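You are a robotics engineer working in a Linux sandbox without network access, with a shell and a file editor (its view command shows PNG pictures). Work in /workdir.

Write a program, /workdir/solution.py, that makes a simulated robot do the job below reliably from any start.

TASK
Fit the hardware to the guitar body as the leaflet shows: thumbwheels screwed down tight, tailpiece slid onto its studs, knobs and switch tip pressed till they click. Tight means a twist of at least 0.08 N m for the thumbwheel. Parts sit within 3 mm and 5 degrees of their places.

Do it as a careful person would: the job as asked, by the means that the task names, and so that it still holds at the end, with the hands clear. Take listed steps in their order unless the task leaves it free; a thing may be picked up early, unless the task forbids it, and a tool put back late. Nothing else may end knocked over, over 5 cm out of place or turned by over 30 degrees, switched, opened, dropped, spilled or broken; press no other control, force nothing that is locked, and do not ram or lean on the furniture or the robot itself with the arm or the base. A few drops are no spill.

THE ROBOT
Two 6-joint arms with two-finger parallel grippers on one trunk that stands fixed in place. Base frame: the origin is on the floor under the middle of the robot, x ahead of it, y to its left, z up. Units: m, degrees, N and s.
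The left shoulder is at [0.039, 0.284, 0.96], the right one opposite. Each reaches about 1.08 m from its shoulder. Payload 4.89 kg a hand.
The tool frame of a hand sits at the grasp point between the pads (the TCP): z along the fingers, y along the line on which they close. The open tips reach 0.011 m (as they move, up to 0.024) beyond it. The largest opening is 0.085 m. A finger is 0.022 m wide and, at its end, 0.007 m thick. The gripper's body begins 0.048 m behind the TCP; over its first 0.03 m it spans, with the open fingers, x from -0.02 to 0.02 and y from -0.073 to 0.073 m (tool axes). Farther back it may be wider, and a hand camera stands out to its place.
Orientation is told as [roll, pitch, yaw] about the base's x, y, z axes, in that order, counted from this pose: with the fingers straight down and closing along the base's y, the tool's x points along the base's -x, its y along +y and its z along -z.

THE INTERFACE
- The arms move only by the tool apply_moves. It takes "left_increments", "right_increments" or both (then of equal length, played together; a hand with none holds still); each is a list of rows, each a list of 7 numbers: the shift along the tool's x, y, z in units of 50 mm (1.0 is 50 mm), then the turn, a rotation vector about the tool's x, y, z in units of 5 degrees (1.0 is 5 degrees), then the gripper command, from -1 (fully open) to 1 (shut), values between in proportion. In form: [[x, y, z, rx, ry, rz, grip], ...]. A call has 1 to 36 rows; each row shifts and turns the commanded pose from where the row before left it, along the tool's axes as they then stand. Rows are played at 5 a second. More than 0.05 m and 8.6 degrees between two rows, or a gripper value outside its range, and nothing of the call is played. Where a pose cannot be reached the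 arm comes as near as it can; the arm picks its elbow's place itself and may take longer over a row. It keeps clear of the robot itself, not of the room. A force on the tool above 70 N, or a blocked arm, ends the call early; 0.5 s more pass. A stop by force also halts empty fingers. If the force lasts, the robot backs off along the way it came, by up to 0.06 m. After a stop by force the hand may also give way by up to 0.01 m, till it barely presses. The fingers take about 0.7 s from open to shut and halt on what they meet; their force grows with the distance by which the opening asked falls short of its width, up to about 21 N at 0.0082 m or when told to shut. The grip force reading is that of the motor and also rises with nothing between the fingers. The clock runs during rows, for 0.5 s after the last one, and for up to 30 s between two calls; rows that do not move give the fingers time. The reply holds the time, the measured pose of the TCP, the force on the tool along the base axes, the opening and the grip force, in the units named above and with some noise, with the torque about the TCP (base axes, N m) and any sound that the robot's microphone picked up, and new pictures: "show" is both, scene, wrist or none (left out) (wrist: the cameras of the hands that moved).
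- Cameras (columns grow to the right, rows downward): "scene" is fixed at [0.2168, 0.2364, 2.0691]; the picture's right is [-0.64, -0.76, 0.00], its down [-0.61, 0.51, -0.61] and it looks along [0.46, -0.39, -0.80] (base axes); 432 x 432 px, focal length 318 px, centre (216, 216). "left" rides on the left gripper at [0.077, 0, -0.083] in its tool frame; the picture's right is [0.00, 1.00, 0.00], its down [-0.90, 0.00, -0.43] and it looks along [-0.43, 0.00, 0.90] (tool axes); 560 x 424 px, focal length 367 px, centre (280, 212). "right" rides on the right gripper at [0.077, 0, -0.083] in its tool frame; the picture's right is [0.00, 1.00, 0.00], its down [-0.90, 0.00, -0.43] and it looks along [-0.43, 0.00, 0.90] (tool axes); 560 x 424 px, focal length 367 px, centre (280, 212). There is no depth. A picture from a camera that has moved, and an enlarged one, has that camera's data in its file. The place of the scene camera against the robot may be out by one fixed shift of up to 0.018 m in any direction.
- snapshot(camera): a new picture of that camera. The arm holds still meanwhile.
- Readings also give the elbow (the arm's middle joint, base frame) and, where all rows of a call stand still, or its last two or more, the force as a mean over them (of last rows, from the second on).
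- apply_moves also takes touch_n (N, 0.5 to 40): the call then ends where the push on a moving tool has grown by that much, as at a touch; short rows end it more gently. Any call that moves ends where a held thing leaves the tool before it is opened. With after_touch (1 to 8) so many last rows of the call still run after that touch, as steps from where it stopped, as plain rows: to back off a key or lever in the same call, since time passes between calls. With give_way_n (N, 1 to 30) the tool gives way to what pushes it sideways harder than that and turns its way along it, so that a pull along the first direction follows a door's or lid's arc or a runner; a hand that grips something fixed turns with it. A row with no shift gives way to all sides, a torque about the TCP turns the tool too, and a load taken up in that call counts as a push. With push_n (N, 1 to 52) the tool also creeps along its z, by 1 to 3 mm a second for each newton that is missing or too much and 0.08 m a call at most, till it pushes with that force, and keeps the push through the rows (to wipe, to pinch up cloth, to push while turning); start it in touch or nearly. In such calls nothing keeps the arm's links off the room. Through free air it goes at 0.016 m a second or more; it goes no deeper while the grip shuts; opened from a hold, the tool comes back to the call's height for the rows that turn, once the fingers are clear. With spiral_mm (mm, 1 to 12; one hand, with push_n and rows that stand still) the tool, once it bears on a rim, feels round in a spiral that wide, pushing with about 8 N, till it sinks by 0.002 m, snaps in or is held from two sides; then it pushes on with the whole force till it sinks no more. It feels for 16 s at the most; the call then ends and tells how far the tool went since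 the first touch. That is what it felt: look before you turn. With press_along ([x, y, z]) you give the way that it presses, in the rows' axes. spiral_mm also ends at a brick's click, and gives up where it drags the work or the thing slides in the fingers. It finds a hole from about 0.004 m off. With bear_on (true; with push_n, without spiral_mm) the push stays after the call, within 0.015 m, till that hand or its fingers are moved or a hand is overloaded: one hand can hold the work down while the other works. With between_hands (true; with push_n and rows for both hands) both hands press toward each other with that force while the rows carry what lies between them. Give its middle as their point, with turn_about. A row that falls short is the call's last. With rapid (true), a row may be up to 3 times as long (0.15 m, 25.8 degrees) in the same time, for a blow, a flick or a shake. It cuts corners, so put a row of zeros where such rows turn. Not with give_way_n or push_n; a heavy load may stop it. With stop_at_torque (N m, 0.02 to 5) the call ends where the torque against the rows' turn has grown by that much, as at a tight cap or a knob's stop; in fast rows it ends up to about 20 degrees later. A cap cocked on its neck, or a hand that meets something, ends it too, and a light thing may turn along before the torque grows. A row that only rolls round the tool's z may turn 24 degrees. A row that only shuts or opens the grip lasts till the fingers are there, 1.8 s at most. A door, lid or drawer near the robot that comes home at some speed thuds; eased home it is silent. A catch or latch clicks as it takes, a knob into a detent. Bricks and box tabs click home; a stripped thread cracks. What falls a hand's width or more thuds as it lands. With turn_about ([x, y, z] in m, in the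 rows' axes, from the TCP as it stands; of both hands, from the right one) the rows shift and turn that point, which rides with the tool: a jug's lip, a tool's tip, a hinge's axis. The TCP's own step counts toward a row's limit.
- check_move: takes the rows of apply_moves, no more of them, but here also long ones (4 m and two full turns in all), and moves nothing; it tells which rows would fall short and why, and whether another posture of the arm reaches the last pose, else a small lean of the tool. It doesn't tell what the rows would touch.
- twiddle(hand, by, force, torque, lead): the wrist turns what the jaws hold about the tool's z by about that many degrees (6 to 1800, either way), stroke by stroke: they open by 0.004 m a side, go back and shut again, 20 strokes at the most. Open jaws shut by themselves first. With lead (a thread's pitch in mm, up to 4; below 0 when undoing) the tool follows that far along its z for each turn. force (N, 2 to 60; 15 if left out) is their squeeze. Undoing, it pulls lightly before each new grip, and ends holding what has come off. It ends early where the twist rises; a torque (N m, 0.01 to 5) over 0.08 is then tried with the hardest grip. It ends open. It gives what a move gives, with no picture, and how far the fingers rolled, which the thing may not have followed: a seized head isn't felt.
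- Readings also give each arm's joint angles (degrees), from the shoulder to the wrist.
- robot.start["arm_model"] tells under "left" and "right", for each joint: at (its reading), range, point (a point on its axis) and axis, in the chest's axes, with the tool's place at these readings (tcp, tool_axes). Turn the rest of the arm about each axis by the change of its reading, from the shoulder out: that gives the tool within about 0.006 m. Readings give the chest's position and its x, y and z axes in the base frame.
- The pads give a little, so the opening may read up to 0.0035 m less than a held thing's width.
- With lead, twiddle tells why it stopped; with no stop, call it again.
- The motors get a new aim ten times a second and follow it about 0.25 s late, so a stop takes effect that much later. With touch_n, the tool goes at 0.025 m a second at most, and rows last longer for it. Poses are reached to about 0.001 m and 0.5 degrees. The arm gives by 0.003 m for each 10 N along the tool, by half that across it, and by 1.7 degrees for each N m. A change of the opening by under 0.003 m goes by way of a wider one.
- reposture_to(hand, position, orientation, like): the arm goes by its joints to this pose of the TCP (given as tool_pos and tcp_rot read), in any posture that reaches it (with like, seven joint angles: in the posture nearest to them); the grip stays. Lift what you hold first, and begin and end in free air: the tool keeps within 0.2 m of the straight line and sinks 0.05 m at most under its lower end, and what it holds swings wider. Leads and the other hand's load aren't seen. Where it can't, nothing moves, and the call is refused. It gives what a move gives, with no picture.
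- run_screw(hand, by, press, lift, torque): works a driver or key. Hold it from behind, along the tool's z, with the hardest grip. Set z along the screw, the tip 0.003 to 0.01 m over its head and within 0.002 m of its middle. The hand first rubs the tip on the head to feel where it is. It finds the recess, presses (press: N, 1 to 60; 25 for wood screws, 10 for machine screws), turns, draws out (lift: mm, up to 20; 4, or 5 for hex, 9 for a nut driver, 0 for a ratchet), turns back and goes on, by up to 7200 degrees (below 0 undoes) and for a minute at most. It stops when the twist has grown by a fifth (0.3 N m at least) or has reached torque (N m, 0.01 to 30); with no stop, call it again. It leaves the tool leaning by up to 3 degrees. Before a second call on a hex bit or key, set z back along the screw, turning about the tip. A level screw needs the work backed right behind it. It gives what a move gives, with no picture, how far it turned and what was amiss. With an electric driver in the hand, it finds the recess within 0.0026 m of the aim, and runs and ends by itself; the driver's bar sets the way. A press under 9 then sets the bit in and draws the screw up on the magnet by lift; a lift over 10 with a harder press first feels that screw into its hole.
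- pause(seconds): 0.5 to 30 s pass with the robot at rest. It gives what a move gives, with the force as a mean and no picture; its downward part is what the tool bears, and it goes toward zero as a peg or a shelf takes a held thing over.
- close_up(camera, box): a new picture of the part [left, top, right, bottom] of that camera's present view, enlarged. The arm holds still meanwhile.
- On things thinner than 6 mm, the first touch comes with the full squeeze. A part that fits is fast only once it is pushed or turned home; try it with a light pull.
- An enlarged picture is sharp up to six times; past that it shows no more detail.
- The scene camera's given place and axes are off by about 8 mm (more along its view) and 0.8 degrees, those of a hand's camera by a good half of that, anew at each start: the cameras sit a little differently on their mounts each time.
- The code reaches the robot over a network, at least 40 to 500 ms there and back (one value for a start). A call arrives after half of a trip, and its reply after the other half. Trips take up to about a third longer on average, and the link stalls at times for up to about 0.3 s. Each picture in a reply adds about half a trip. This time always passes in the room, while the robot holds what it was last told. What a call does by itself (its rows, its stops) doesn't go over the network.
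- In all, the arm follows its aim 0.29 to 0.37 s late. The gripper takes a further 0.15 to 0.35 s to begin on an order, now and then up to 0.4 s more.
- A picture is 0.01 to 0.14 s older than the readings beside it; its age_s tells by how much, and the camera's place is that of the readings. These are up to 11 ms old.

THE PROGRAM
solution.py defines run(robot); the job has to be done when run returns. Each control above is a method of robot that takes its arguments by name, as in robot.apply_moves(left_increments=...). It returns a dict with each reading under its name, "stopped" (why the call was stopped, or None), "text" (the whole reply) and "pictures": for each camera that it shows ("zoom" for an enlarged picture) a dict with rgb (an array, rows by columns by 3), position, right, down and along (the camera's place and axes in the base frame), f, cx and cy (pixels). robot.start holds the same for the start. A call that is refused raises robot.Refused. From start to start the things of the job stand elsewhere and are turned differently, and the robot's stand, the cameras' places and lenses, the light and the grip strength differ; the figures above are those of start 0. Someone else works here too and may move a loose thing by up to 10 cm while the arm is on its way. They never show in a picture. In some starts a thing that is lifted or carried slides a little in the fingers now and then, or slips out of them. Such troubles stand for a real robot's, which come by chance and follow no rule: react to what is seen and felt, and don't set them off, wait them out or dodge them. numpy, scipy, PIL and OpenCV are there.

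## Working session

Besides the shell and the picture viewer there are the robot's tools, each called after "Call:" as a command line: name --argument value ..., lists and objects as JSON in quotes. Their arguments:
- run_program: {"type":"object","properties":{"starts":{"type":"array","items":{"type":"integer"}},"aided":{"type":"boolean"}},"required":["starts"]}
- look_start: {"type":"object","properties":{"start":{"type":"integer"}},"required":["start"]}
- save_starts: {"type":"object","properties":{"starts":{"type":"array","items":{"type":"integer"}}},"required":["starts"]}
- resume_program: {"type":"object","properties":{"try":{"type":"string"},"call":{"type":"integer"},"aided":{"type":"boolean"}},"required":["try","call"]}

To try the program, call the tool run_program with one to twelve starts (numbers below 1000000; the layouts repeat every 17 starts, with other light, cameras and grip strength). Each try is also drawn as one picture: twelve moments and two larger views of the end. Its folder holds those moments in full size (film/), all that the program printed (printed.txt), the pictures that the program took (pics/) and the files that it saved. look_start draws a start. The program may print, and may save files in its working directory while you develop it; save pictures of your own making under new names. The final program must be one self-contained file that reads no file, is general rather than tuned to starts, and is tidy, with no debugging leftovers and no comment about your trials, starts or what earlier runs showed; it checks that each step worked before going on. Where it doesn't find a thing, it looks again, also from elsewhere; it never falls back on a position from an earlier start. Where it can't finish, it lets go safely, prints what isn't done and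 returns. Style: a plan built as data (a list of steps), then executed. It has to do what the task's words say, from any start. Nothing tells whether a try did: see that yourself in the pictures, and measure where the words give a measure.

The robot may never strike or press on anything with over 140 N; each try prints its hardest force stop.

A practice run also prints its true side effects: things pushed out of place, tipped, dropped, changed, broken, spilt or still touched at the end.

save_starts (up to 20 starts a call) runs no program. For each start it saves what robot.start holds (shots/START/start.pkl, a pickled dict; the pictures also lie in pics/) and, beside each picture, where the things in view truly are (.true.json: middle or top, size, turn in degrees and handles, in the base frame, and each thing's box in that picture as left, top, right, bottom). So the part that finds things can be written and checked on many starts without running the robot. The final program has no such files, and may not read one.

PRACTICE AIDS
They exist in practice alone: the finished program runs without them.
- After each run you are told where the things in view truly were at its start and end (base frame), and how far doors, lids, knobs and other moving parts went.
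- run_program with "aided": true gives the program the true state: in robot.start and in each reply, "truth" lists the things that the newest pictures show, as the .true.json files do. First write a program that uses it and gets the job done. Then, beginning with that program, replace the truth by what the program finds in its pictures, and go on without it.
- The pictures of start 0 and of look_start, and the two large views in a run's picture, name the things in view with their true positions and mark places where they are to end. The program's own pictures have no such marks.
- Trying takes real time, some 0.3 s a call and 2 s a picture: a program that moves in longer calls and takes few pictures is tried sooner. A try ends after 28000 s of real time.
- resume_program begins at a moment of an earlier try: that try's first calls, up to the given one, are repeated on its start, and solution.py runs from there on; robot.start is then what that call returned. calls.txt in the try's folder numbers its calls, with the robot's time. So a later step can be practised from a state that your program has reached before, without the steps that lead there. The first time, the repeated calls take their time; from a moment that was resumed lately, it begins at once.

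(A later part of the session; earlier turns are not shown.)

View /workdir/w/scenes0.png

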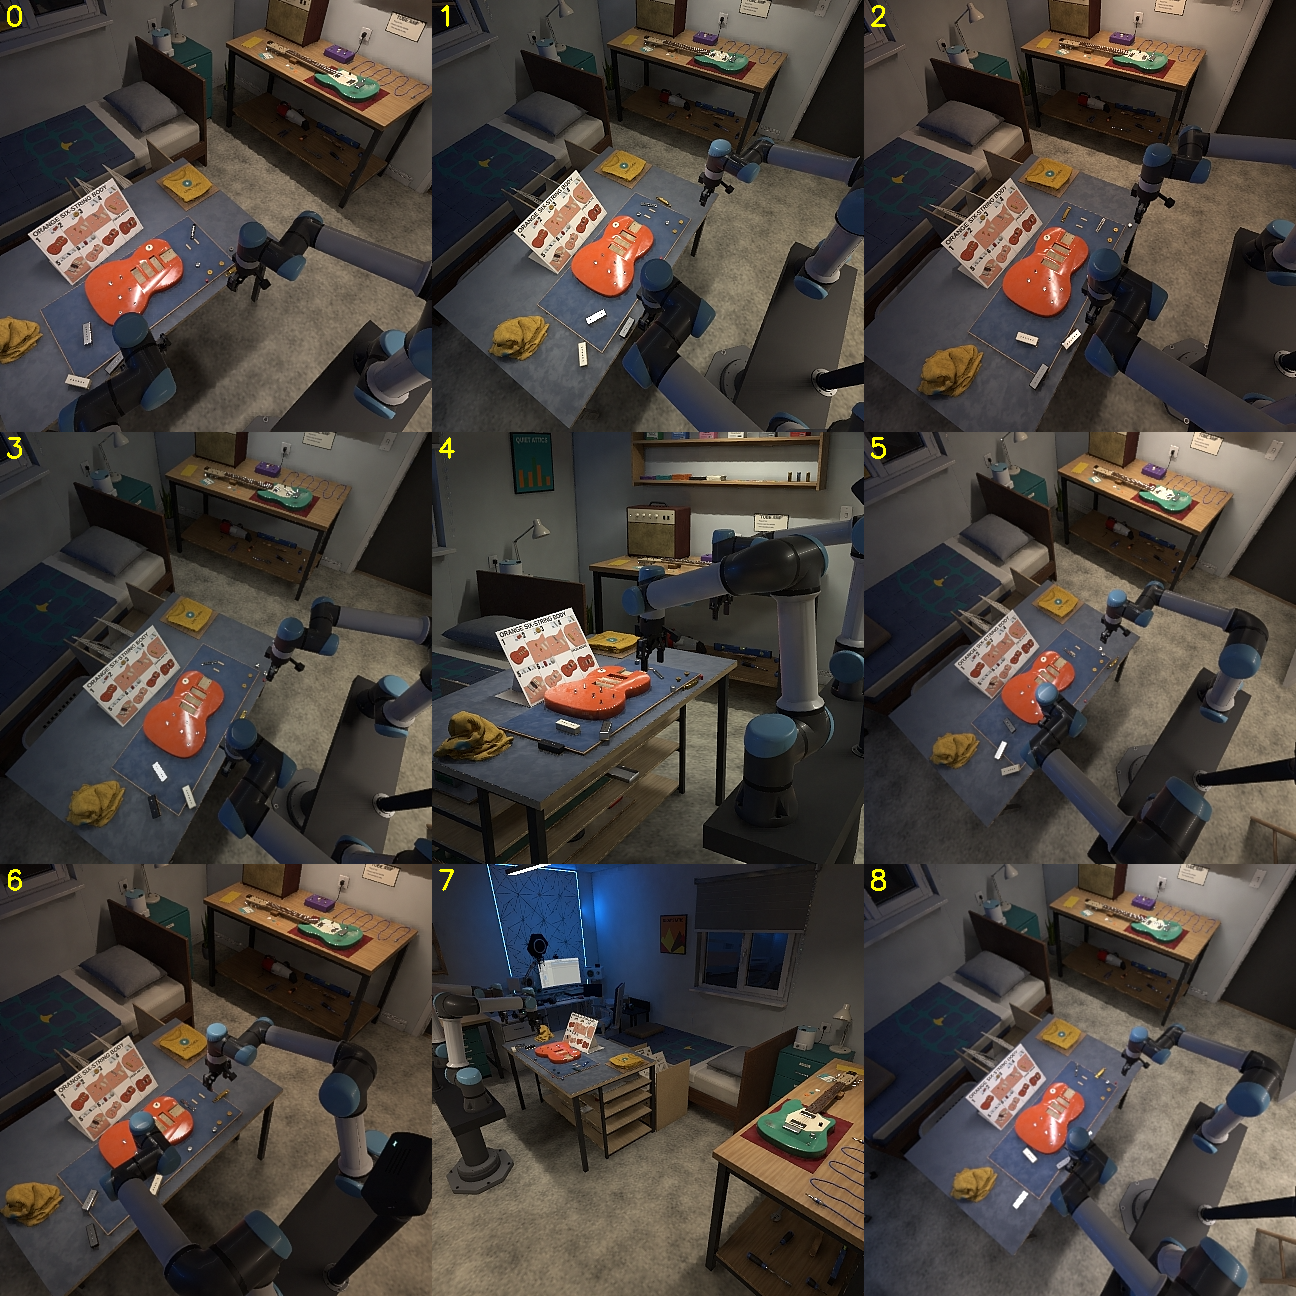

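View /workdir/w/scenes1.png

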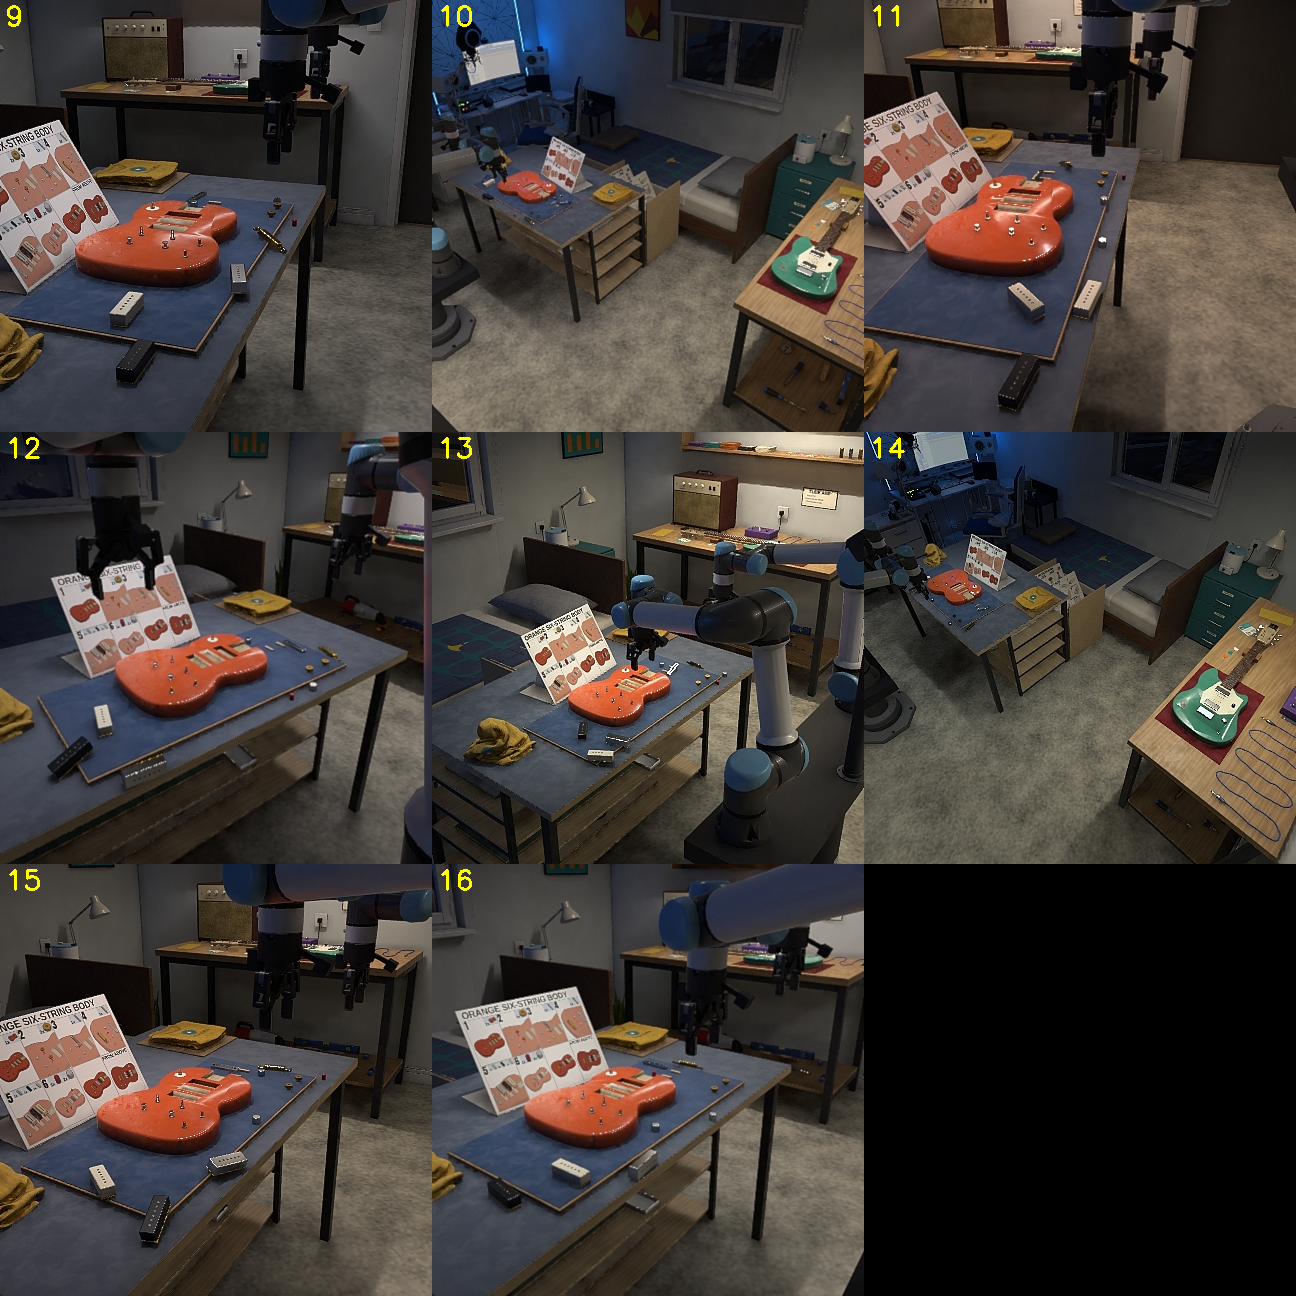

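```bash
cd /workdir; cat > w/lib0.py <<'EOF'
import numpy as np, cv2, pickle, time
from scipy.spatial.transform import Rotation as Rot
R0=np.diag([-1.,1,-1])
def rpy2R(r): return Rot.from_euler('xyz',r,degrees=True).as_matrix()@R0
def R2rpy(R): return Rot.from_matrix(R@R0.T).as_euler('xyz',degrees=True)
class Arm:
    def __init__(s,robot,side):
        s.robot=robot; s.side=side; s.grip=-1; s.read(robot.start)
    def read(s,r):
        s.r=r; s.p=np.array(r[s.side+'_tool_pos']); s.R=rpy2R(r[s.side+'_tcp_rot'])
        s.f=np.array(r[s.side+'_contact_force']); s.w=r[s.side+'_width']
    def rows(s,p,R,step=0.04,turn=8.0):
        p=np.array(p,float)
        rv=Rot.from_matrix(s.R.T@R).as_rotvec()
        n=max(1,int(np.ceil(max(np.linalg.norm(p-s.p)/step,np.degrees(np.linalg.norm(rv))/turn))))
        out=[]
        for i in range(n):
            Ri=s.R@Rot.from_rotvec(rv*i/n).as_matrix()
            out.append([*(Ri.T@(p-s.p)/n/0.05),*(np.degrees(rv)/n/5),s.grip])
        return [[float(x) for x in r] for r in out]
    def go(s,p,R=None,step=0.04,turn=8.0,**kw):
        rows=s.rows(p,s.R if R is None else R,step,turn)
        for i in range(0,len(rows),36):
            r=s.robot.apply_moves(**{s.side+'_increments':rows[i:i+36]},**kw); s.read(r)
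            if r['stopped']: break
        return r
def save(name,obj):
    pickle.dump(obj,open(name+'.pkl','wb'))
EOF
cat w/lib0.py > solution.py; cat >> solution.py <<'EOF'
def run(robot):
    L=Arm(robot,'left'); Rr=Arm(robot,'right')
    print(robot.start.keys())
    print(robot.start.get('truth'))
    r=L.go([0.80,0.06,1.0],rpy2R([0,-35,0]),show='wrist')
    print(r['text'])
    t=time.time()
    for b in ([0,0,560,424],[100,100,280,240],[280,100,460,240],[100,220,280,360],[280,220,460,360]):
        z=robot.close_up(camera='left',box=b)
        print({k:(v.shape if k=='rgb' else v) for k,v in z['pictures']['zoom'].items()}, time.time()-t)
    print(z['text'])
    r=L.go([0.93,0.07,1.12],rpy2R([0,25,0]),show='wrist')
    print(r['text'])
    print(r.get('truth'))
EOF
```

```text
(no output)
```

Call:
run_program --starts '[0]' --aided true

```text
start 0: the program ran to its end; ended at 6 s after 7 calls; force stops 0; side effects: none; picture: runs/003_start0/film.png
truly, at the start (base frame, m): cream pickup middle [0.721, 0.448, 0.767], turned 128.0 degrees; black pickup middle [0.694, 0.312, 0.753], turned -168.0 degrees; silver pickup middle [0.857, 0.344, 0.767], turned -112.0 degrees; saddle bridge middle [0.985, -0.287, 0.764], turned -136.0 degrees; tailpiece middle [0.702, -0.309, 0.747], turned -4.0 degrees; thumbwheel middle [0.755, -0.205, 0.765], turned -90.0 degrees; thumbwheel middle [0.755, -0.275, 0.765], turned -90.0 degrees; dome knob middle [0.821, -0.186, 0.763], turned 157.0 degrees; switch tip middle [0.733, -0.169, 0.763], turned -152.0 degrees
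truly, at the end (base frame, m): cream pickup middle [0.721, 0.448, 0.767], turned 128.0 degrees; silver pickup middle [0.857, 0.344, 0.767], turned -112.0 degrees; saddle bridge middle [0.985, -0.287, 0.764], turned -136.0 degrees; tailpiece middle [0.702, -0.309, 0.747], turned -4.0 degrees; thumbwheel middle [0.755, -0.205, 0.765], turned -90.0 degrees; thumbwheel middle [0.755, -0.275, 0.765], turned -90.0 degrees; dome knob middle [0.821, -0.186, 0.763], turned 157.0 degrees; switch tip middle [0.733, -0.169, 0.763], turned -152.0 degrees; guitar body middle [0.935, 0.065, 0.786], turned -90.0 degrees; blue kit board middle [0.905, 0.06, 0.753], turned -90.0 degrees; guitar leaflet middle [1.237, 0.109, 0.873], turned -81.0 degrees
1, -0.01, 0.02]
left_width: 0.0853
left_gripper_force: 0.0
left_joint angles: [15.3, 64.1, 0.0, 3.9, 73.5, 91.1, 15.3]
left_elbow: [0.4302, 0.3143, 1.1467]
left hand out of reach, approached as far as the arm can: row 5 (row 5: joint 3 at its end (1 is at the shoulder); short by 0.025 m and 8.0 degrees)
right_tool_pos: [0.532, -0.1774, 1.063]
right_tcp_rot: [0.0, 0.0, 0.0]
right_contact_force: [0.3, -0.9, 0.7]
right_wrist_torque: [0.0, -0.01, 0.03]
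right_width: 0.0853
right_gripper_force: 0.0
right_joint angles: [12.6, 3.9, 0.0, 97.7, 101.7, 90.0, 12.6]
right_elbow: [0.0882, -0.408, 1.3824]
left joints allow a turn about the tool's z of: [190.0, -160.0]
chest position: [0.0001, 0.0, 0.96]
chest axes: [[1.0, 0.0, -0.0001], [0.0, 1.0, 0.0], [0.0001, 0.0, 1.0]]
[{'name': 'cream pickup', 'centre': [0.721, 0.448, 0.767], 'size': [0.03, 0.086, 0.026], 'yaw': 128.0, 'tilt': 0, 'foot_top_z': [0.754, 0.78]}, {'name': 'black pickup', 'centre': [0.694, 0.312, 0.753], 'size': [0.03, 0.086, 0.026], 'yaw': -168.0, 'tilt': 0, 'foot_top_z': [0.74, 0.766]}, {'name': 'silver pickup', 'centre': [0.857, 0.344, 0.767], 'size': [0.03, 0.086, 0.026], 'yaw': -112.0, 'tilt': 0, 'foot_top_z': [0.754, 0.78]}, {'name': 'saddle bridge', 'centre': [0.985, -0.287, 0.764], 'size': [0.015, 0.092, 0.014], 'yaw': -136.0, 'tilt': 31, 'foot_top_z': [0.754, 0.774]}, {'name': 'tailpiece', 'centre': [0.702, -0.309, 0.747], 'size': [0.018, 0.104, 0.015], 'yaw': -4.0, 'tilt': 0, 'foot_top_z': [0.74, 0.755]}, {'name': 'thumbwheel', 'centre': [0.755, -0.205, 0.765], 'size': [0.021, 0.021, 0.007], 'yaw': -90.0, 'tilt': 0, 'foot_top_z': [0.762, 0.769]}, {'name': 'thumbwheel', 'centre': [0.755, -0.275, 0.765], 'size': [0.021, 0.021, 0.007], 'yaw': -90.0, 'tilt': 0, 'foot_top_z': [0.762, 0.769]}, {'name': 'dome knob', 'centre': [0.821, -0.186, 0.763], 'size': [0.021, 0.021, 0.019], 'yaw': 157.0, 'tilt': 0, 'foot_top_z': [0.754, 0.773]}, {'name': 'switch tip', 'centre': [0.733, -0.169, 0.763], 'size': [0.012, 0.012, 0.018], 'yaw': -152.0, 'tilt': 0, 'foot_top_z': [0.754, 0.772]}, {'name': 'guitar body', 'centre': [0.935, 0.065, 0.786], 'size': [0.418, 0.305, 0.064], 'yaw': -90.0, 'tilt': 0, 'foot_top_z': [0.754, 0.817]}, {'name': 'blue kit board', 'centre': [0.905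, 0.06, 0.753], 'size': [0.79, 0.37, 0.027], 'yaw': -90.0, 'tilt': 0, 'foot_top_z': [0.74, 0.767]}, {'name': 'guitar leaflet', 'centre': [1.237, 0.109, 0.873], 'size': [0.42, 0.193, 0.265], 'yaw': -81.0, 'tilt': 0, 'foot_top_z': [0.74, 1.005]}]
```

```bash
cd /workdir; ls -R runs/003_start0; cut -c1-400 runs/003_start0/printed.txt; cat runs/003_start0/calls.txt
```

```text
runs/003_start0:
calls.txt
film
film.png
pics
printed.txt
solution.py

runs/003_start0/film:
00_0s.png
01_0s.png
02_0s.png
03_6s.png
04_6s.png
05_6s.png
06_6s.png
07_6s.png
08_6s.png
09_6s.png
10_6s.png
11_6s.png

runs/003_start0/pics:
000_left.json
000_left.png
000_right.json
000_right.png
000_scene.json
000_scene.png
001_left.json
001_left.png
002_zoom.json
002_zoom.png
003_zoom.json
003_zoom.png
004_zoom.json
004_zoom.png
005_zoom.json
005_zoom.png
006_zoom.json
006_zoom.png
007_left.json
007_left.png
dict_keys(['stopped', 'text', 'clock', 'left_tool_pos', 'left_tcp_rot', 'left_contact_force', 'left_wrist_torque', 'left_width', 'left_gripper_force', 'left_joint angles', 'left_elbow', 'right_tool_pos', 'right_tcp_rot', 'right_contact_force', 'right_wrist_torque', 'right_width', 'right_gripper_force', 'right_joint angles', 'right_elbow', 'chest position', 'chest axes', 'truth', 'pictures', 'arm_m
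[{'name': 'cream pickup', 'centre': [0.721, 0.448, 0.767], 'size': [0.03, 0.086, 0.026], 'yaw': 128.0, 'tilt': 0, 'foot_top_z': [0.754, 0.78]}, {'name': 'black pickup', 'centre': [0.694, 0.312, 0.753], 'size': [0.03, 0.086, 0.026], 'yaw': -168.0, 'tilt': 0, 'foot_top_z': [0.74, 0.766]}, {'name': 'silver pickup', 'centre': [0.857, 0.344, 0.767], 'size': [0.03, 0.086, 0.026], 'yaw': -112.0, 'tilt': 
clock: 2.6
left_tool_pos: [0.8, 0.0601, 0.9978]
left_tcp_rot: [0.3, -34.7, 0.0]
left_contact_force: [0.8, -0.1, -0.2]
left_wrist_torque: [0.0, -0.04, 0.01]
left_width: 0.0853
left_gripper_force: 0.0
left_joint angles: [19.9, 35.8, 0.0, 78.7, 147.5, 101.4, 16.6]
left_elbow: [0.2901, 0.3289, 1.3043]
right_tool_pos: [0.5318, -0.1773, 1.063]
right_tcp_rot: [0.0, 0.0, 0.0]
right_contact_force: [0.5, 0.1, 0.9]
right_wrist_torque: [0.01, 0.0, -0.03]
right_width: 0.0853
right_gripper_force: 0.0
right_joint angles: [12.6, 3.9, 0.0, 97.7, 101.7, 90.0, 12.6]
right_elbow: [0.0882, -0.408, 1.3824]
left joints allow a turn about the tool's z of: [190.0, -150.0]
chest position: [0.0001, -0.0001, 0.96]
chest axes: [[1.0, -0.0001, -0.0001], [0.0001, 1.0, 0.0], [0.0001, 0.0, 1.0]]
{'position': array([0.6904, 0.0603, 1.0223]), 'right': array([-0.0013,  1.    ,  0.0041]), 'down': array([ 0.4951, -0.003 ,  0.8688]), 'along': array([ 0.8688,  0.0032, -0.4951]), 'f': 366.8, 'cx': 280.0, 'cy': 212.0, 'age_s': 0.087, 'rgb': (424, 560, 3)} 0.7881436347961426
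{'position': array([0.6905, 0.0604, 1.0222]), 'right': array([-0.0012,  1.    ,  0.0038]), 'down': array([ 0.4945, -0.0027,  0.8691]), 'along': array([ 0.8691,  0.0029, -0.4945]), 'f': 1110.9, 'cx': 552.6, 'cy': 339.2, 'age_s': 0.11, 'rgb': (424, 560, 3)} 1.4659693241119385
{'position': array([0.6905, 0.0605, 1.0223]), 'right': array([-0.0011,  1.    ,  0.0036]), 'down': array([ 0.4942, -0.0026,  0.8693]), 'along': array([ 0.8693,  0.0027, -0.4942]), 'f': 1110.9, 'cx': 7.4, 'cy': 339.2, 'age_s': 0.087, 'rgb': (424, 560, 3)} 2.166975975036621
{'position': array([0.6905, 0.0605, 1.0224]), 'right': array([-0.0011,  1.    ,  0.0035]), 'down': array([ 0.4941, -0.0025,  0.8694]), 'along': array([ 0.8694,  0.0027, -0.4941]), 'f': 1110.9, 'cx': 552.6, 'cy': -24.2, 'age_s': 0.087, 'rgb': (424, 560, 3)} 2.9955458641052246
{'position': array([0.6905, 0.0605, 1.0224]), 'right': array([-0.0011,  1.    ,  0.0035]), 'down': array([ 0.4941, -0.0025,  0.8694]), 'along': array([ 0.8694,  0.0027, -0.4941]), 'f': 1110.9, 'cx': 7.4, 'cy': -24.2, 'age_s': 0.087, 'rgb': (424, 560, 3)} 3.7778217792510986
3.03 times; it has an f, cx and cy of its own
clock: 5.8
left_tool_pos: [0.8635, 0.0657, 1.0606]
left_tcp_rot: [-0.4, -5.6, 0.1]
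left_contact_force: [-0.9, -0.7, -0.8]
left_wrist_torque: [0.01, -0.01, 0.02]
left_width: 0.0853
left_gripper_force: 0.0
left_joint angles: [15.3, 64.1, 0.0, 3.9, 73.5, 91.1, 15.3]
left_elbow: [0.4302, 0.3143, 1.1467]
left hand out of reach, approached as far as the arm can: row 5 (row 5: joint 3 at its end (1 is at the shoulder); short by 0.025 m and 8.0 degrees)
right_tool_pos: [0.532, -0.1774, 1.063]
right_tcp_rot: [0.0, 0.0, 0.0]
right_contact_force: [0.3, -0.9, 0.7]
right_wrist_torque: [0.0, -0.01, 0.03]
right_width: 0.0853
right_gripper_force: 0.0
right_joint angles: [12.6, 3.9, 0.0, 97.7, 101.7, 90.0, 12.6]
right_elbow: [0.0882, -0.408, 1.3824]
left joints allow a turn about the tool's z of: [190.0, -160.0]
chest position: [0.0001, 0.0, 0.96]
chest axes: [[1.0, 0.0, -0.0001], [0.0, 1.0, 0.0], [0.0001, 0.0, 1.0]]
[{'name': 'cream pickup', 'centre': [0.721, 0.448, 0.767], 'size': [0.03, 0.086, 0.026], 'yaw': 128.0, 'tilt': 0, 'foot_top_z': [0.754, 0.78]}, {'name': 'black pickup', 'centre': [0.694, 0.312, 0.753], 'size': [0.03, 0.086, 0.026], 'yaw': -168.0, 'tilt': 0, 'foot_top_z': [0.74, 0.766]}, {'name': 'silver pickup', 'centre': [0.857, 0.344, 0.767], 'size': [0.03, 0.086, 0.026], 'yaw': -112.0, 'tilt': 
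1 2.6 s apply_moves
2 2.8 s close_up
3 3.0 s close_up
4 3.2 s close_up
5 3.4 s close_up
6 3.6 s close_up
7 5.8 s apply_moves
```

View /workdir/runs/003_start0/film.png

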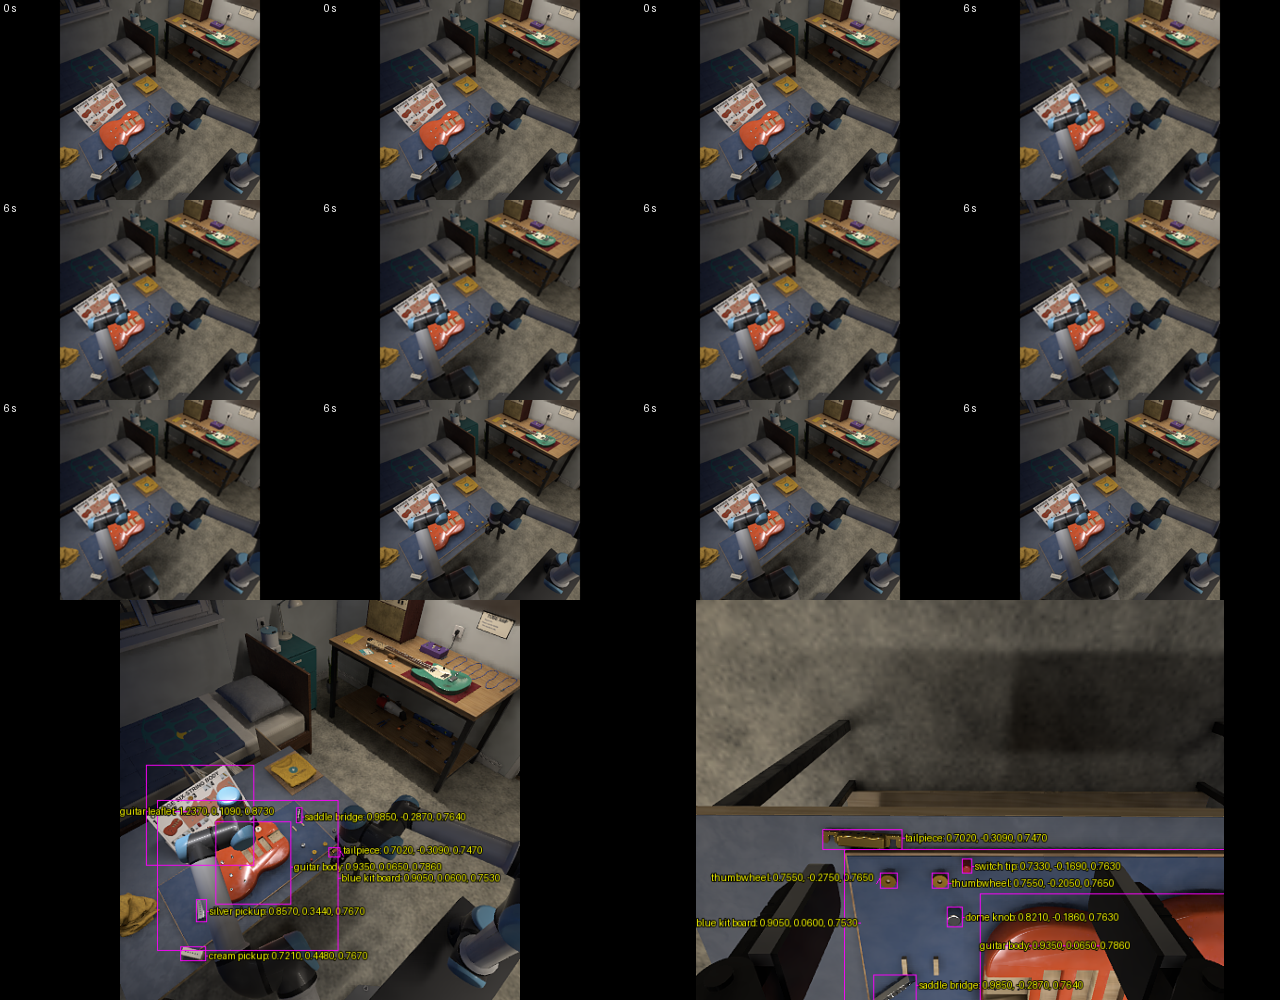

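```bash
cd /workdir; python3 -c "
import cv2,numpy as np
r=lambda n:cv2.imread('runs/003_start0/pics/'+n+'.png')
g=np.vstack([np.hstack([r('001_left'),r('007_left')]),np.hstack([r('003_zoom'),r('004_zoom')]),np.hstack([r('005_zoom'),r('006_zoom')])])
cv2.imwrite('w/v.png',g)"
```

```text
(no output)
```

View /workdir/w/v.png

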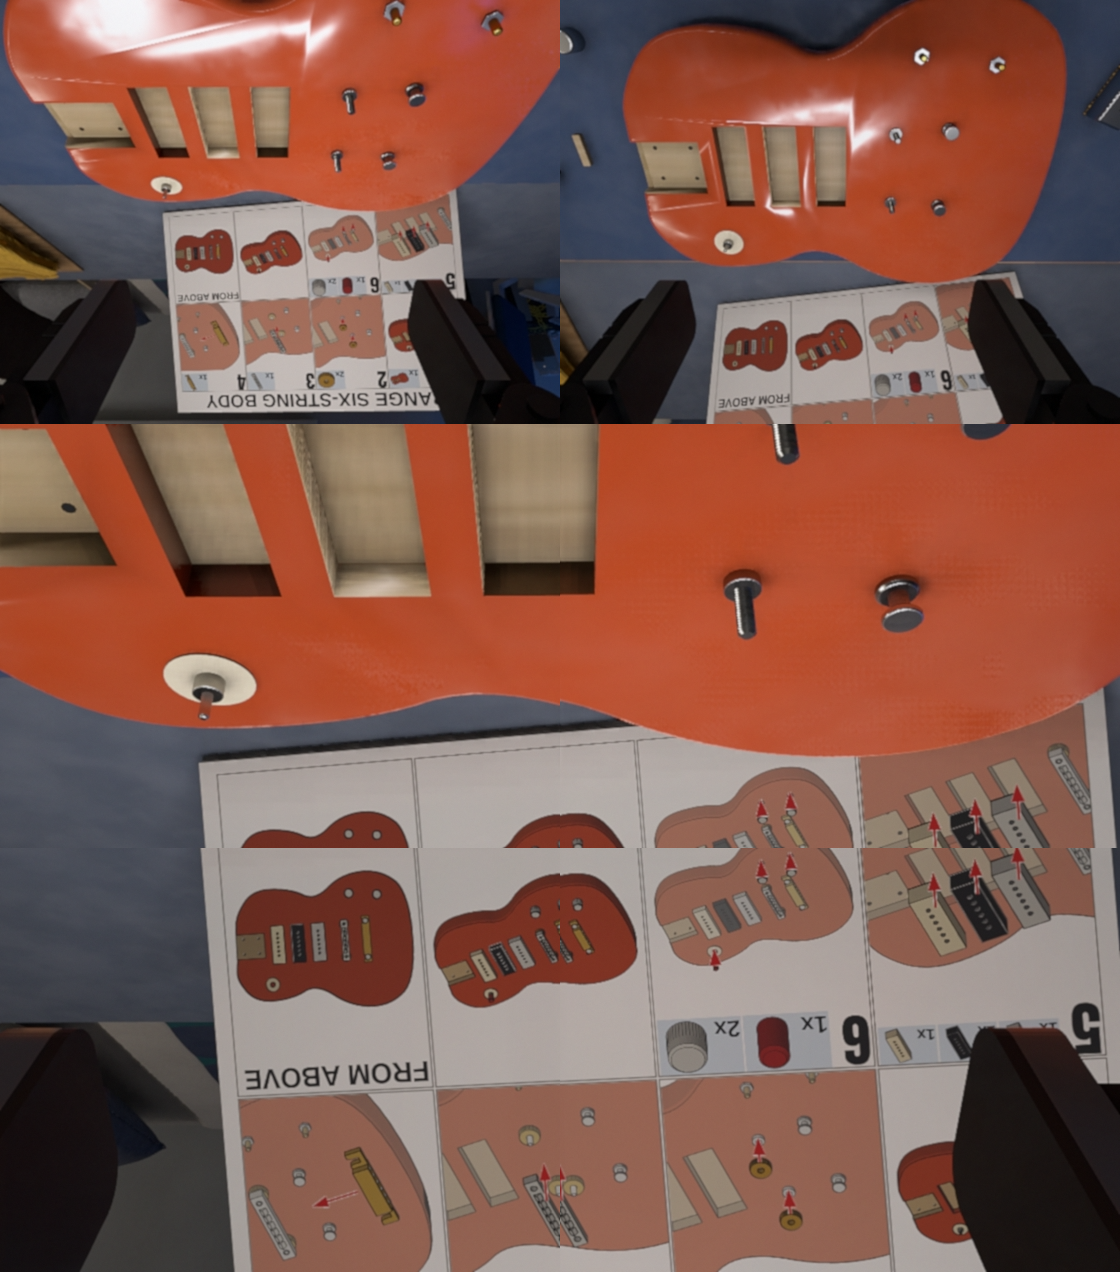

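```bash
cd /workdir; cat w/lib0.py > solution.py; cat >> solution.py <<'EOF'
def proj(pic,P):
    d=np.array(P)-pic['position']; z=d@pic['along']
    return np.array([pic['cx']+pic['f']*(d@pic['right'])/z, pic['cy']+pic['f']*(d@pic['down'])/z])
def run(robot):
    L=Arm(robot,'left'); Rr=Arm(robot,'right')
    out=[]
    r=L.go([0.92,0.10,1.09],rpy2R([0,-25,0]))
    r=L.go([0.98,0.10,1.05],rpy2R([0,-50,0]),show='wrist')
    r=robot.snapshot(camera='left'); out.append(r['pictures']['left'])
    for y in (30,100,170,240):
      for x in (100,193,286,379):
        z=robot.close_up(camera='left',box=[x,y,x+93,y+70]); out.append(z['pictures']['zoom'])
    save('leaf',out)
EOF
```

```text
(no output)
```

Call:
run_program --starts '[0]'

```text
start 0: the program ran to its end; ended at 8 s after 19 calls; force stops 0; side effects: none; picture: runs/004_start0/film.png
truly, at the start (base frame, m): cream pickup middle [0.721, 0.448, 0.767], turned 128.0 degrees; black pickup middle [0.694, 0.312, 0.753], turned -168.0 degrees; silver pickup middle [0.857, 0.344, 0.767], turned -112.0 degrees; saddle bridge middle [0.985, -0.287, 0.764], turned -136.0 degrees; tailpiece middle [0.702, -0.309, 0.747], turned -4.0 degrees; thumbwheel middle [0.755, -0.205, 0.765], turned -90.0 degrees; thumbwheel middle [0.755, -0.275, 0.765], turned -90.0 degrees; dome knob middle [0.821, -0.186, 0.763], turned 157.0 degrees; switch tip middle [0.733, -0.169, 0.763], turned -152.0 degrees
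truly, at the end (base frame, m): cream pickup middle [0.721, 0.448, 0.767], turned 128.0 degrees; silver pickup middle [0.857, 0.344, 0.767], turned -112.0 degrees; saddle bridge middle [0.985, -0.287, 0.764], turned -136.0 degrees; tailpiece middle [0.702, -0.309, 0.747], turned -4.0 degrees; thumbwheel middle [0.755, -0.205, 0.765], turned -90.0 degrees; thumbwheel middle [0.755, -0.275, 0.765], turned -90.0 degrees; dome knob middle [0.821, -0.186, 0.763], turned 157.0 degrees; switch tip middle [0.733, -0.169, 0.763], turned -152.0 degrees; guitar body middle [0.935, 0.065, 0.786], turned -90.0 degrees; blue kit board middle [0.905, 0.06, 0.753], turned -90.0 degrees; guitar leaflet middle [1.237, 0.109, 0.873], turned -81.0 degrees
```

```bash
cd /workdir; ls runs/004_start0; python3 -c "
import cv2,numpy as np,pickle
o=pickle.load(open('runs/004_start0/leaf.pkl','rb'))
cv2.imwrite('w/v0.png',o[0]['rgb'][::-1,::-1,::-1])
g=np.vstack([np.hstack([p['rgb'] for p in o[1+4*i:5+4*i]]) for i in range(4)])
print(g.shape)
cv2.imwrite('w/v.png',g[::-1,::-1,::-1])"
```

```text
calls.txt
film
film.png
leaf.pkl
pics
printed.txt
solution.py
(1696, 2240, 3)
```

View /workdir/w/v.png

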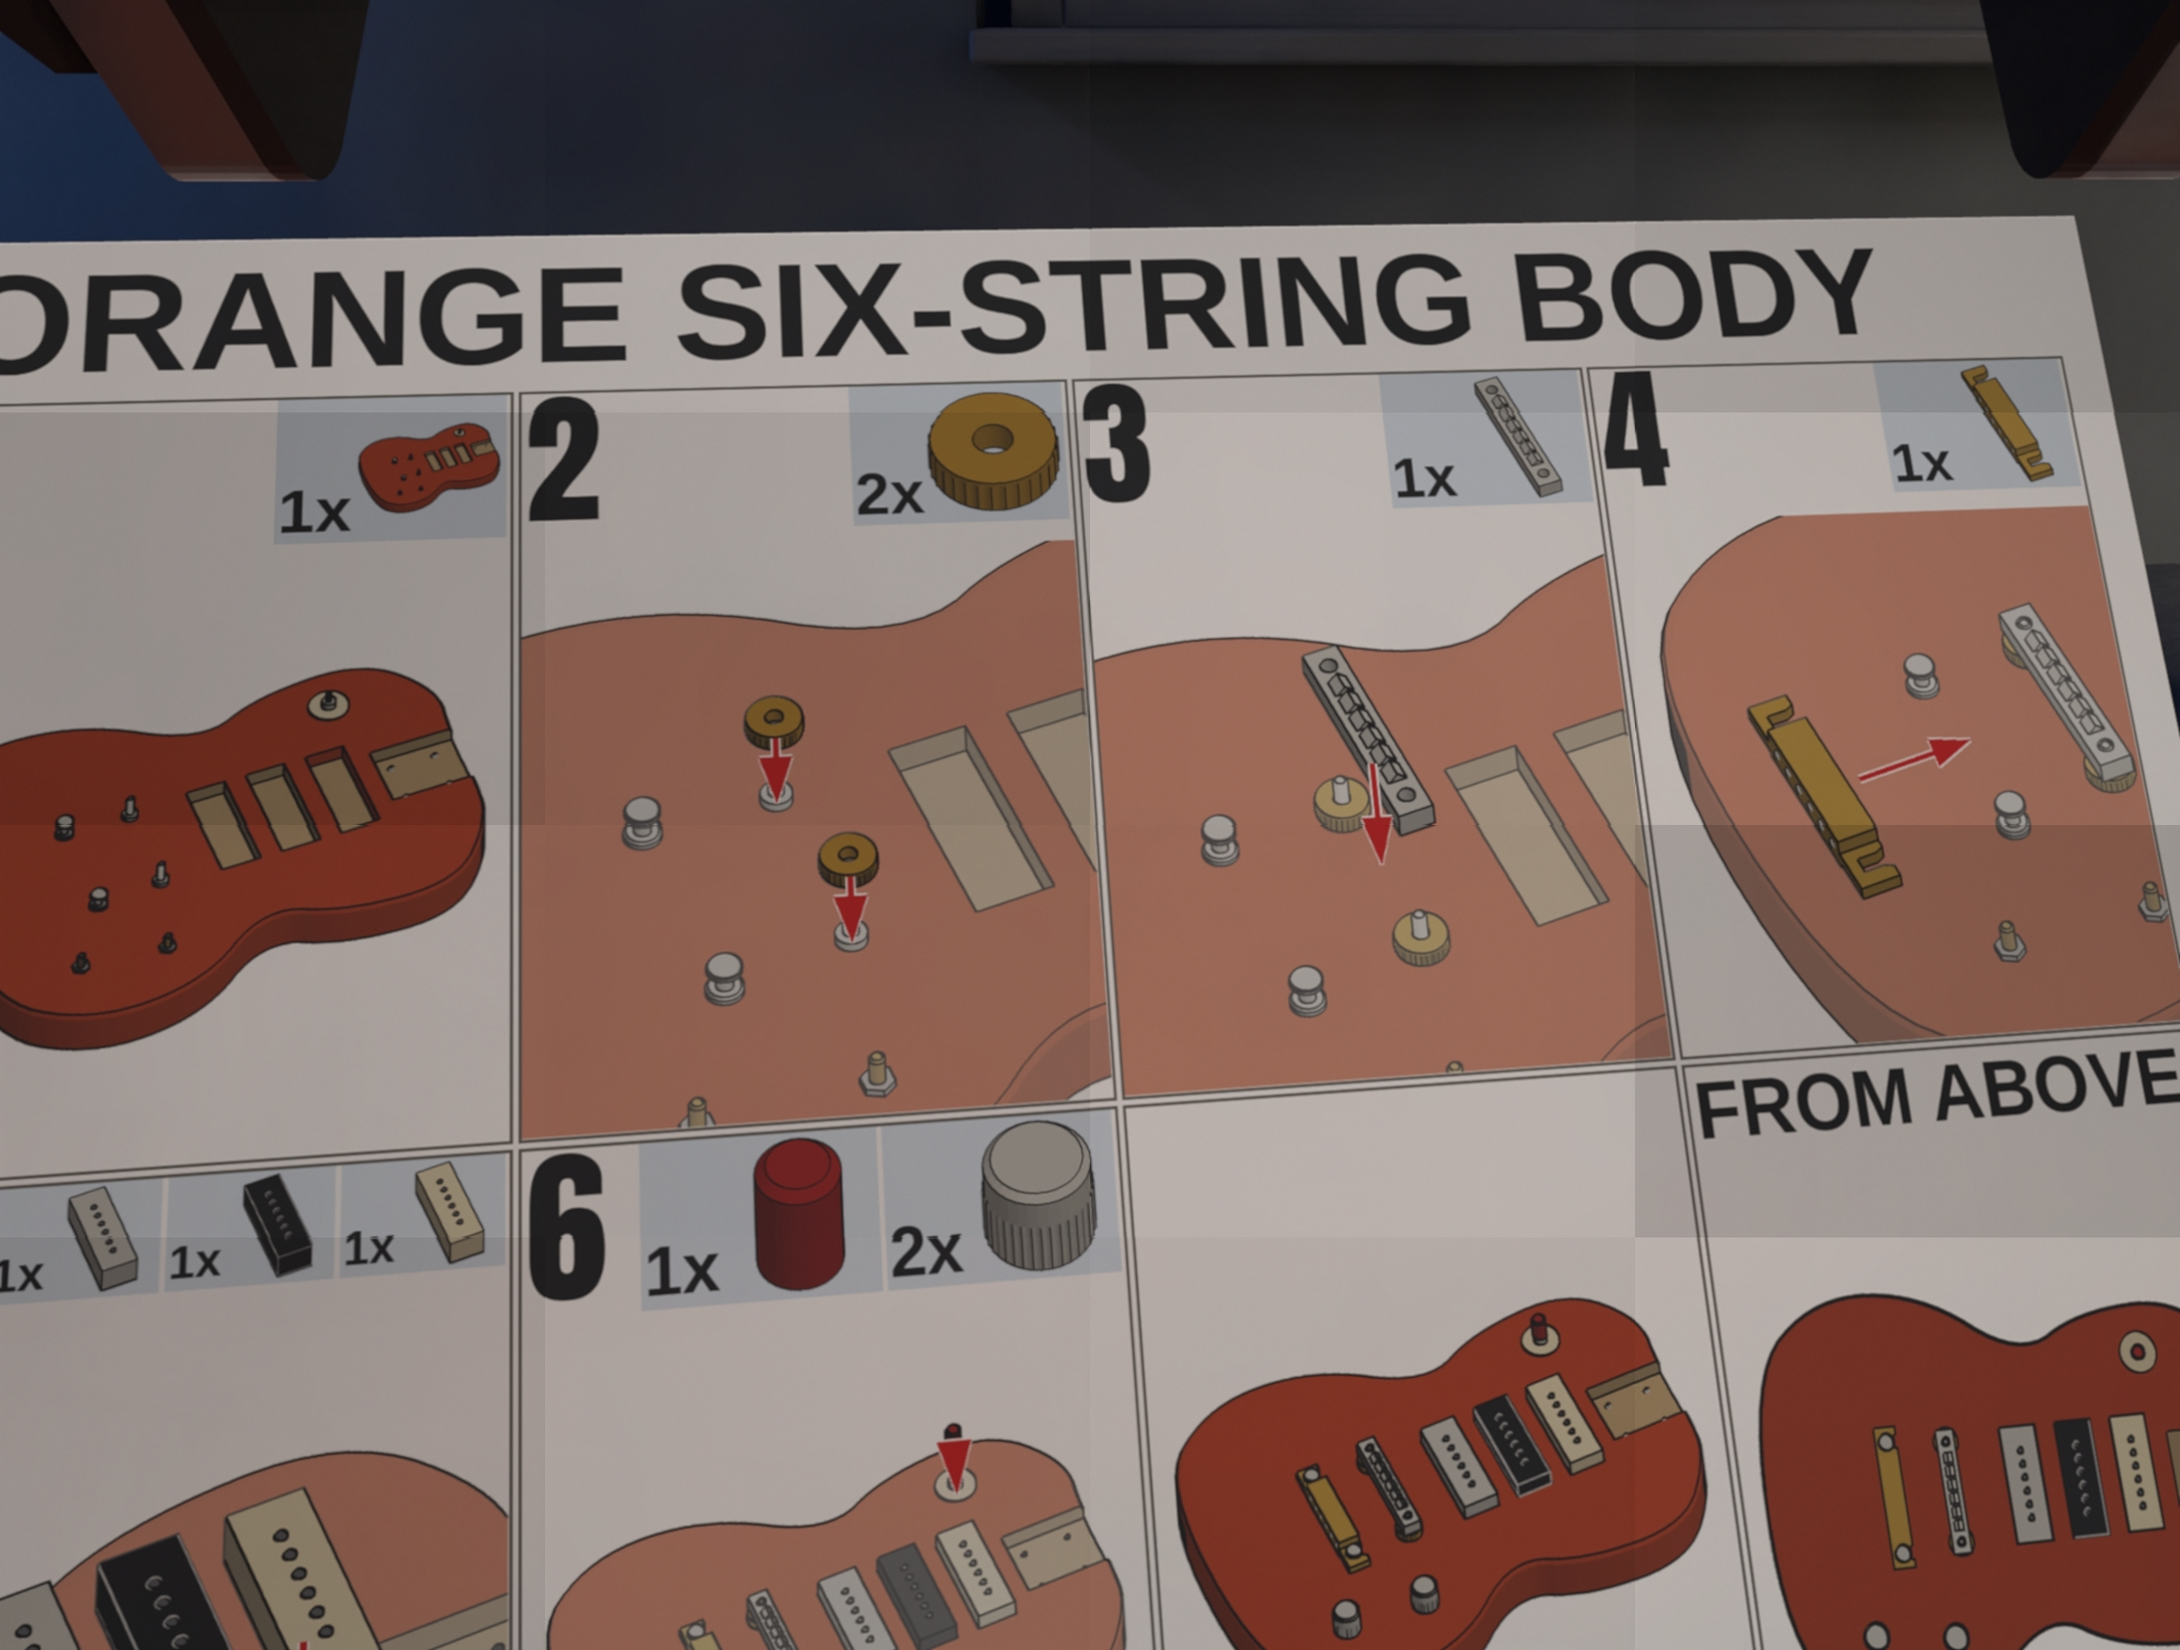

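```bash
cd /workdir; python3 -c "import torch" ; python3 -c "import sklearn"; python3 -c "import numba"; python3 -c "import matplotlib"; which gcc g++ cc; pip list 2>/dev/null | head -40
cat >> w/lib0.py <<'EOF'
def proj(pic,P):
    d=np.array(P)-pic['position']; z=d@pic['along']
    return np.array([pic['cx']+pic['f']*(d@pic['right'])/z, pic['cy']+pic['f']*(d@pic['down'])/z])
class Kin:
    def __init__(s,start,side):
        m=start['arm_model'][side]; k=[0,1,3,4,5,6]
        s.at=np.array(m['at'])[k]; s.rng=np.array(m['range'])[k]
        s.pt=np.array(m['point'])[k]+start['chest position']; s.ax=np.array(m['axis'])[k]
        s.ax/=np.linalg.norm(s.ax,axis=1)[:,None]
        s.tcp=np.array(m['tcp'])+start['chest position']; s.R=np.array(m['tool_axes']).T
    def fk(s,q):
        R=np.eye(3); t=np.zeros(3); P=[];A=[]
        for i in range(6):
            P.append(R@s.pt[i]+t); A.append(R@s.ax[i])
            Q=cv2.Rodrigues(s.ax[i]*np.radians(q[i]-s.at[i]))[0]
            t=t+R@(s.pt[i]-Q@s.pt[i]); R=R@Q
        return R@s.tcp+t,R@s.R,np.array(P),np.array(A)
    def ik(s,p,R,q=None):
        q=(s.at if q is None else q).copy()
        for it in range(60):
            p1,R1,P,A=s.fk(q)
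            e=np.r_[p-p1,0.3*cv2.Rodrigues(R@R1.T)[0].ravel()]
            if np.linalg.norm(e)<2e-4: return q
            J=np.vstack([np.cross(A,p1-P).T,0.3*A.T])
            d=np.degrees(np.linalg.solve(J.T@J+1e-5*np.eye(6),J.T@e))
            q=q+d*min(1,20/np.abs(d).max()); q[:5]=np.clip(q[:5],s.rng[:5,0],s.rng[:5,1])
        return None
CAM=np.array([0.077,0,-0.083]); LOOK=np.array([-0.43,0,0.903])
def view(target,R,d):
    return np.array(target)-R@(CAM+d*LOOK)
EOF
cat w/lib0.py > solution.py; cat >> solution.py <<'EOF'
def run(robot):
    A={'left':Arm(robot,'left'),'right':Arm(robot,'right')}
    K={s:Kin(robot.start,s) for s in A}
    T=robot.start['truth']
    out=[]
    def shoot(side,name,c,rpy,d,size):
        a=A[side]; R=Rot.from_euler('z',rpy[2],degrees=True).as_matrix()@rpy2R([rpy[0],rpy[1],0]); p=view(c,R,d)
        q=K[side].ik(p,R)
        if q is None or q[2]<15 or abs(q[5])>172: print('skip',name,rpy); return
        a.go(p,R); r=a.go(p,R); r=robot.pause(seconds=0.5); a.read(r)
        r=robot.snapshot(camera=side); pic=r['pictures'][side]
        out.append(dict(name=name,side=side,zoom=0,p=a.p,R=a.R,**pic))
        u=proj(pic,c); h=max(36,size/2*367/d); w=h*560/424
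        z=robot.close_up(camera=side,box=[float(max(0,u[0]-w)),float(max(0,u[1]-h)),float(min(560,u[0]+w)),float(min(424,u[1]+h))])
        out.append(dict(name=name,side=side,zoom=1,p=a.p,R=a.R,**z['pictures']['zoom']))
    def up(side,z=0.97):
        a=A[side]; a.go([a.p[0],a.p[1],z]); a.go(a.p,rpy2R([0,0,0]))
    def orbit(side,name,c,size,views):
        a=A[side]; a.go([min(c[0],0.82),c[1],0.97])
        for rpy,d in views: shoot(side,name,c,rpy,d,size)
        up(side)
    get=lambda n:[t['centre'] for t in T if t['name']==n][0]
    V=[([0,0,0],.17),([0,0,-70],.17),([0,-35,-70],.17),([0,-35,0],.17),([0,-35,70],.17),([0,0,70],.17),([0,0,140],.17),([0,22,0],.2)]
    orbit('right','bridge',get('saddle bridge'),0.10,V)
    orbit('right','tail',get('tailpiece'),0.11,V)
    orbit('right','wheel',get('thumbwheel'),0.035,V[:4])
    orbit('right','knob',get('dome knob'),0.035,V[:4])
    orbit('right','tip',get('switch tip'),0.035,V[:4])
    g=np.array([0.835,0.065,0.80])
    orbit('right','switch',g+[0.09,-0.125,0.005],0.04,[([0,-15,0],.19),([0,-35,0],.19),([0,-25,50],.19),([0,-25,-30],.19)])
    A['right'].go([0.55,-0.3,1.0])
    orbit('left','silver',get('silver pickup'),0.1,V[:6])
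    V2=[([0,0,0],.19),([0,0,-70],.19),([0,-35,-70],.19),([0,-35,0],.19),([0,-35,50],.19),([0,0,70],.19),([0,0,140],.19),([0,0,-130],.19)]
    orbit('left','posts',g+[0,0.09,0.005],0.10,V2)
    orbit('left','pots',g+[-0.09,0.11,0.005],0.08,V2[:6])
    orbit('left','cav',g+[0,-0.04,0],0.14,[(a,0.24) for a,b in V2])
    save('geo',out)
EOF
```

```text
Traceback (most recent call last):
  File "<string>", line 1, in <module>
    import torch
ModuleNotFoundError: No module named 'torch'
Traceback (most recent call last):
  File "<string>", line 1, in <module>
    import sklearn
ModuleNotFoundError: No module named 'sklearn'
Traceback (most recent call last):
  File "<string>", line 1, in <module>
    import numba
ModuleNotFoundError: No module named 'numba'
Traceback (most recent call last):
  File "<string>", line 1, in <module>
    import matplotlib
ModuleNotFoundError: No module named 'matplotlib'
which: no gcc in (/usr/local/sbin:/usr/local/bin:/usr/sbin:/usr/bin:/sbin:/bin)
which: no g++ in (/usr/local/sbin:/usr/local/bin:/usr/sbin:/usr/bin:/sbin:/bin)
which: no cc in (/usr/local/sbin:/usr/local/bin:/usr/sbin:/usr/bin:/sbin:/bin)
```

Call:
run_program --starts '[6]' --aided true

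```text
start 6: the program ran to its end; ended at 356 s after 321 calls; force stops 0; side effects: none; picture: runs/005_start6/film.png
truly, at the start (base frame, m): cream pickup middle [0.633, 0.199, 0.767], turned 28.0 degrees; black pickup middle [0.661, 0.495, 0.753], turned -112.0 degrees; silver pickup middle [0.778, 0.422, 0.767], turned -152.0 degrees; saddle bridge middle [0.84, -0.178, 0.761], turned -89.0 degrees; tailpiece middle [0.759, -0.328, 0.761], turned 178.0 degrees; thumbwheel middle [0.655, -0.205, 0.765], turned -90.0 degrees; thumbwheel middle [0.655, -0.275, 0.765], turned -90.0 degrees; dome knob middle [0.645, -0.161, 0.763], turned 57.0 degrees; dome knob middle [0.655, -0.015, 0.763], turned 88.0 degrees; switch tip middle [0.819, -0.323, 0.763], turned -70.0 degrees; guitar body middle [0.835, 0.065, 0.786], turned -90.0 degrees; blue kit board middle [0.805, 0.06, 0.753], turned -90.0 degrees
truly, at the end (base frame, m): cream pickup middle [0.633, 0.199, 0.767], turned 28.0 degrees; black pickup middle [0.661, 0.495, 0.753], turned -112.0 degrees; silver pickup middle [0.711, 0.404, 0.767], turned -164.0 degrees; saddle bridge middle [0.84, -0.178, 0.761], turned -89.0 degrees; tailpiece middle [0.759, -0.328, 0.761], turned 178.0 degrees; thumbwheel middle [0.655, -0.205, 0.765], turned -90.0 degrees; thumbwheel middle [0.655, -0.275, 0.765], turned -90.0 degrees; dome knob middle [0.645, -0.161, 0.763], turned 57.0 degrees; dome knob middle [0.655, -0.015, 0.763], turned 89.0 degrees; switch tip middle [0.819, -0.323, 0.763], turned -70.0 degrees; guitar body middle [0.835, 0.065, 0.786], turned -90.0 degrees; blue kit board middle [0.805, 0.06, 0.753], turned -90.0 degrees; guitar leaflet middle [1.125, 0.051, 0.873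], turned -85.0 degrees
skip bridge [0, 22, 0]
skip cav [0, 0, 140]
```

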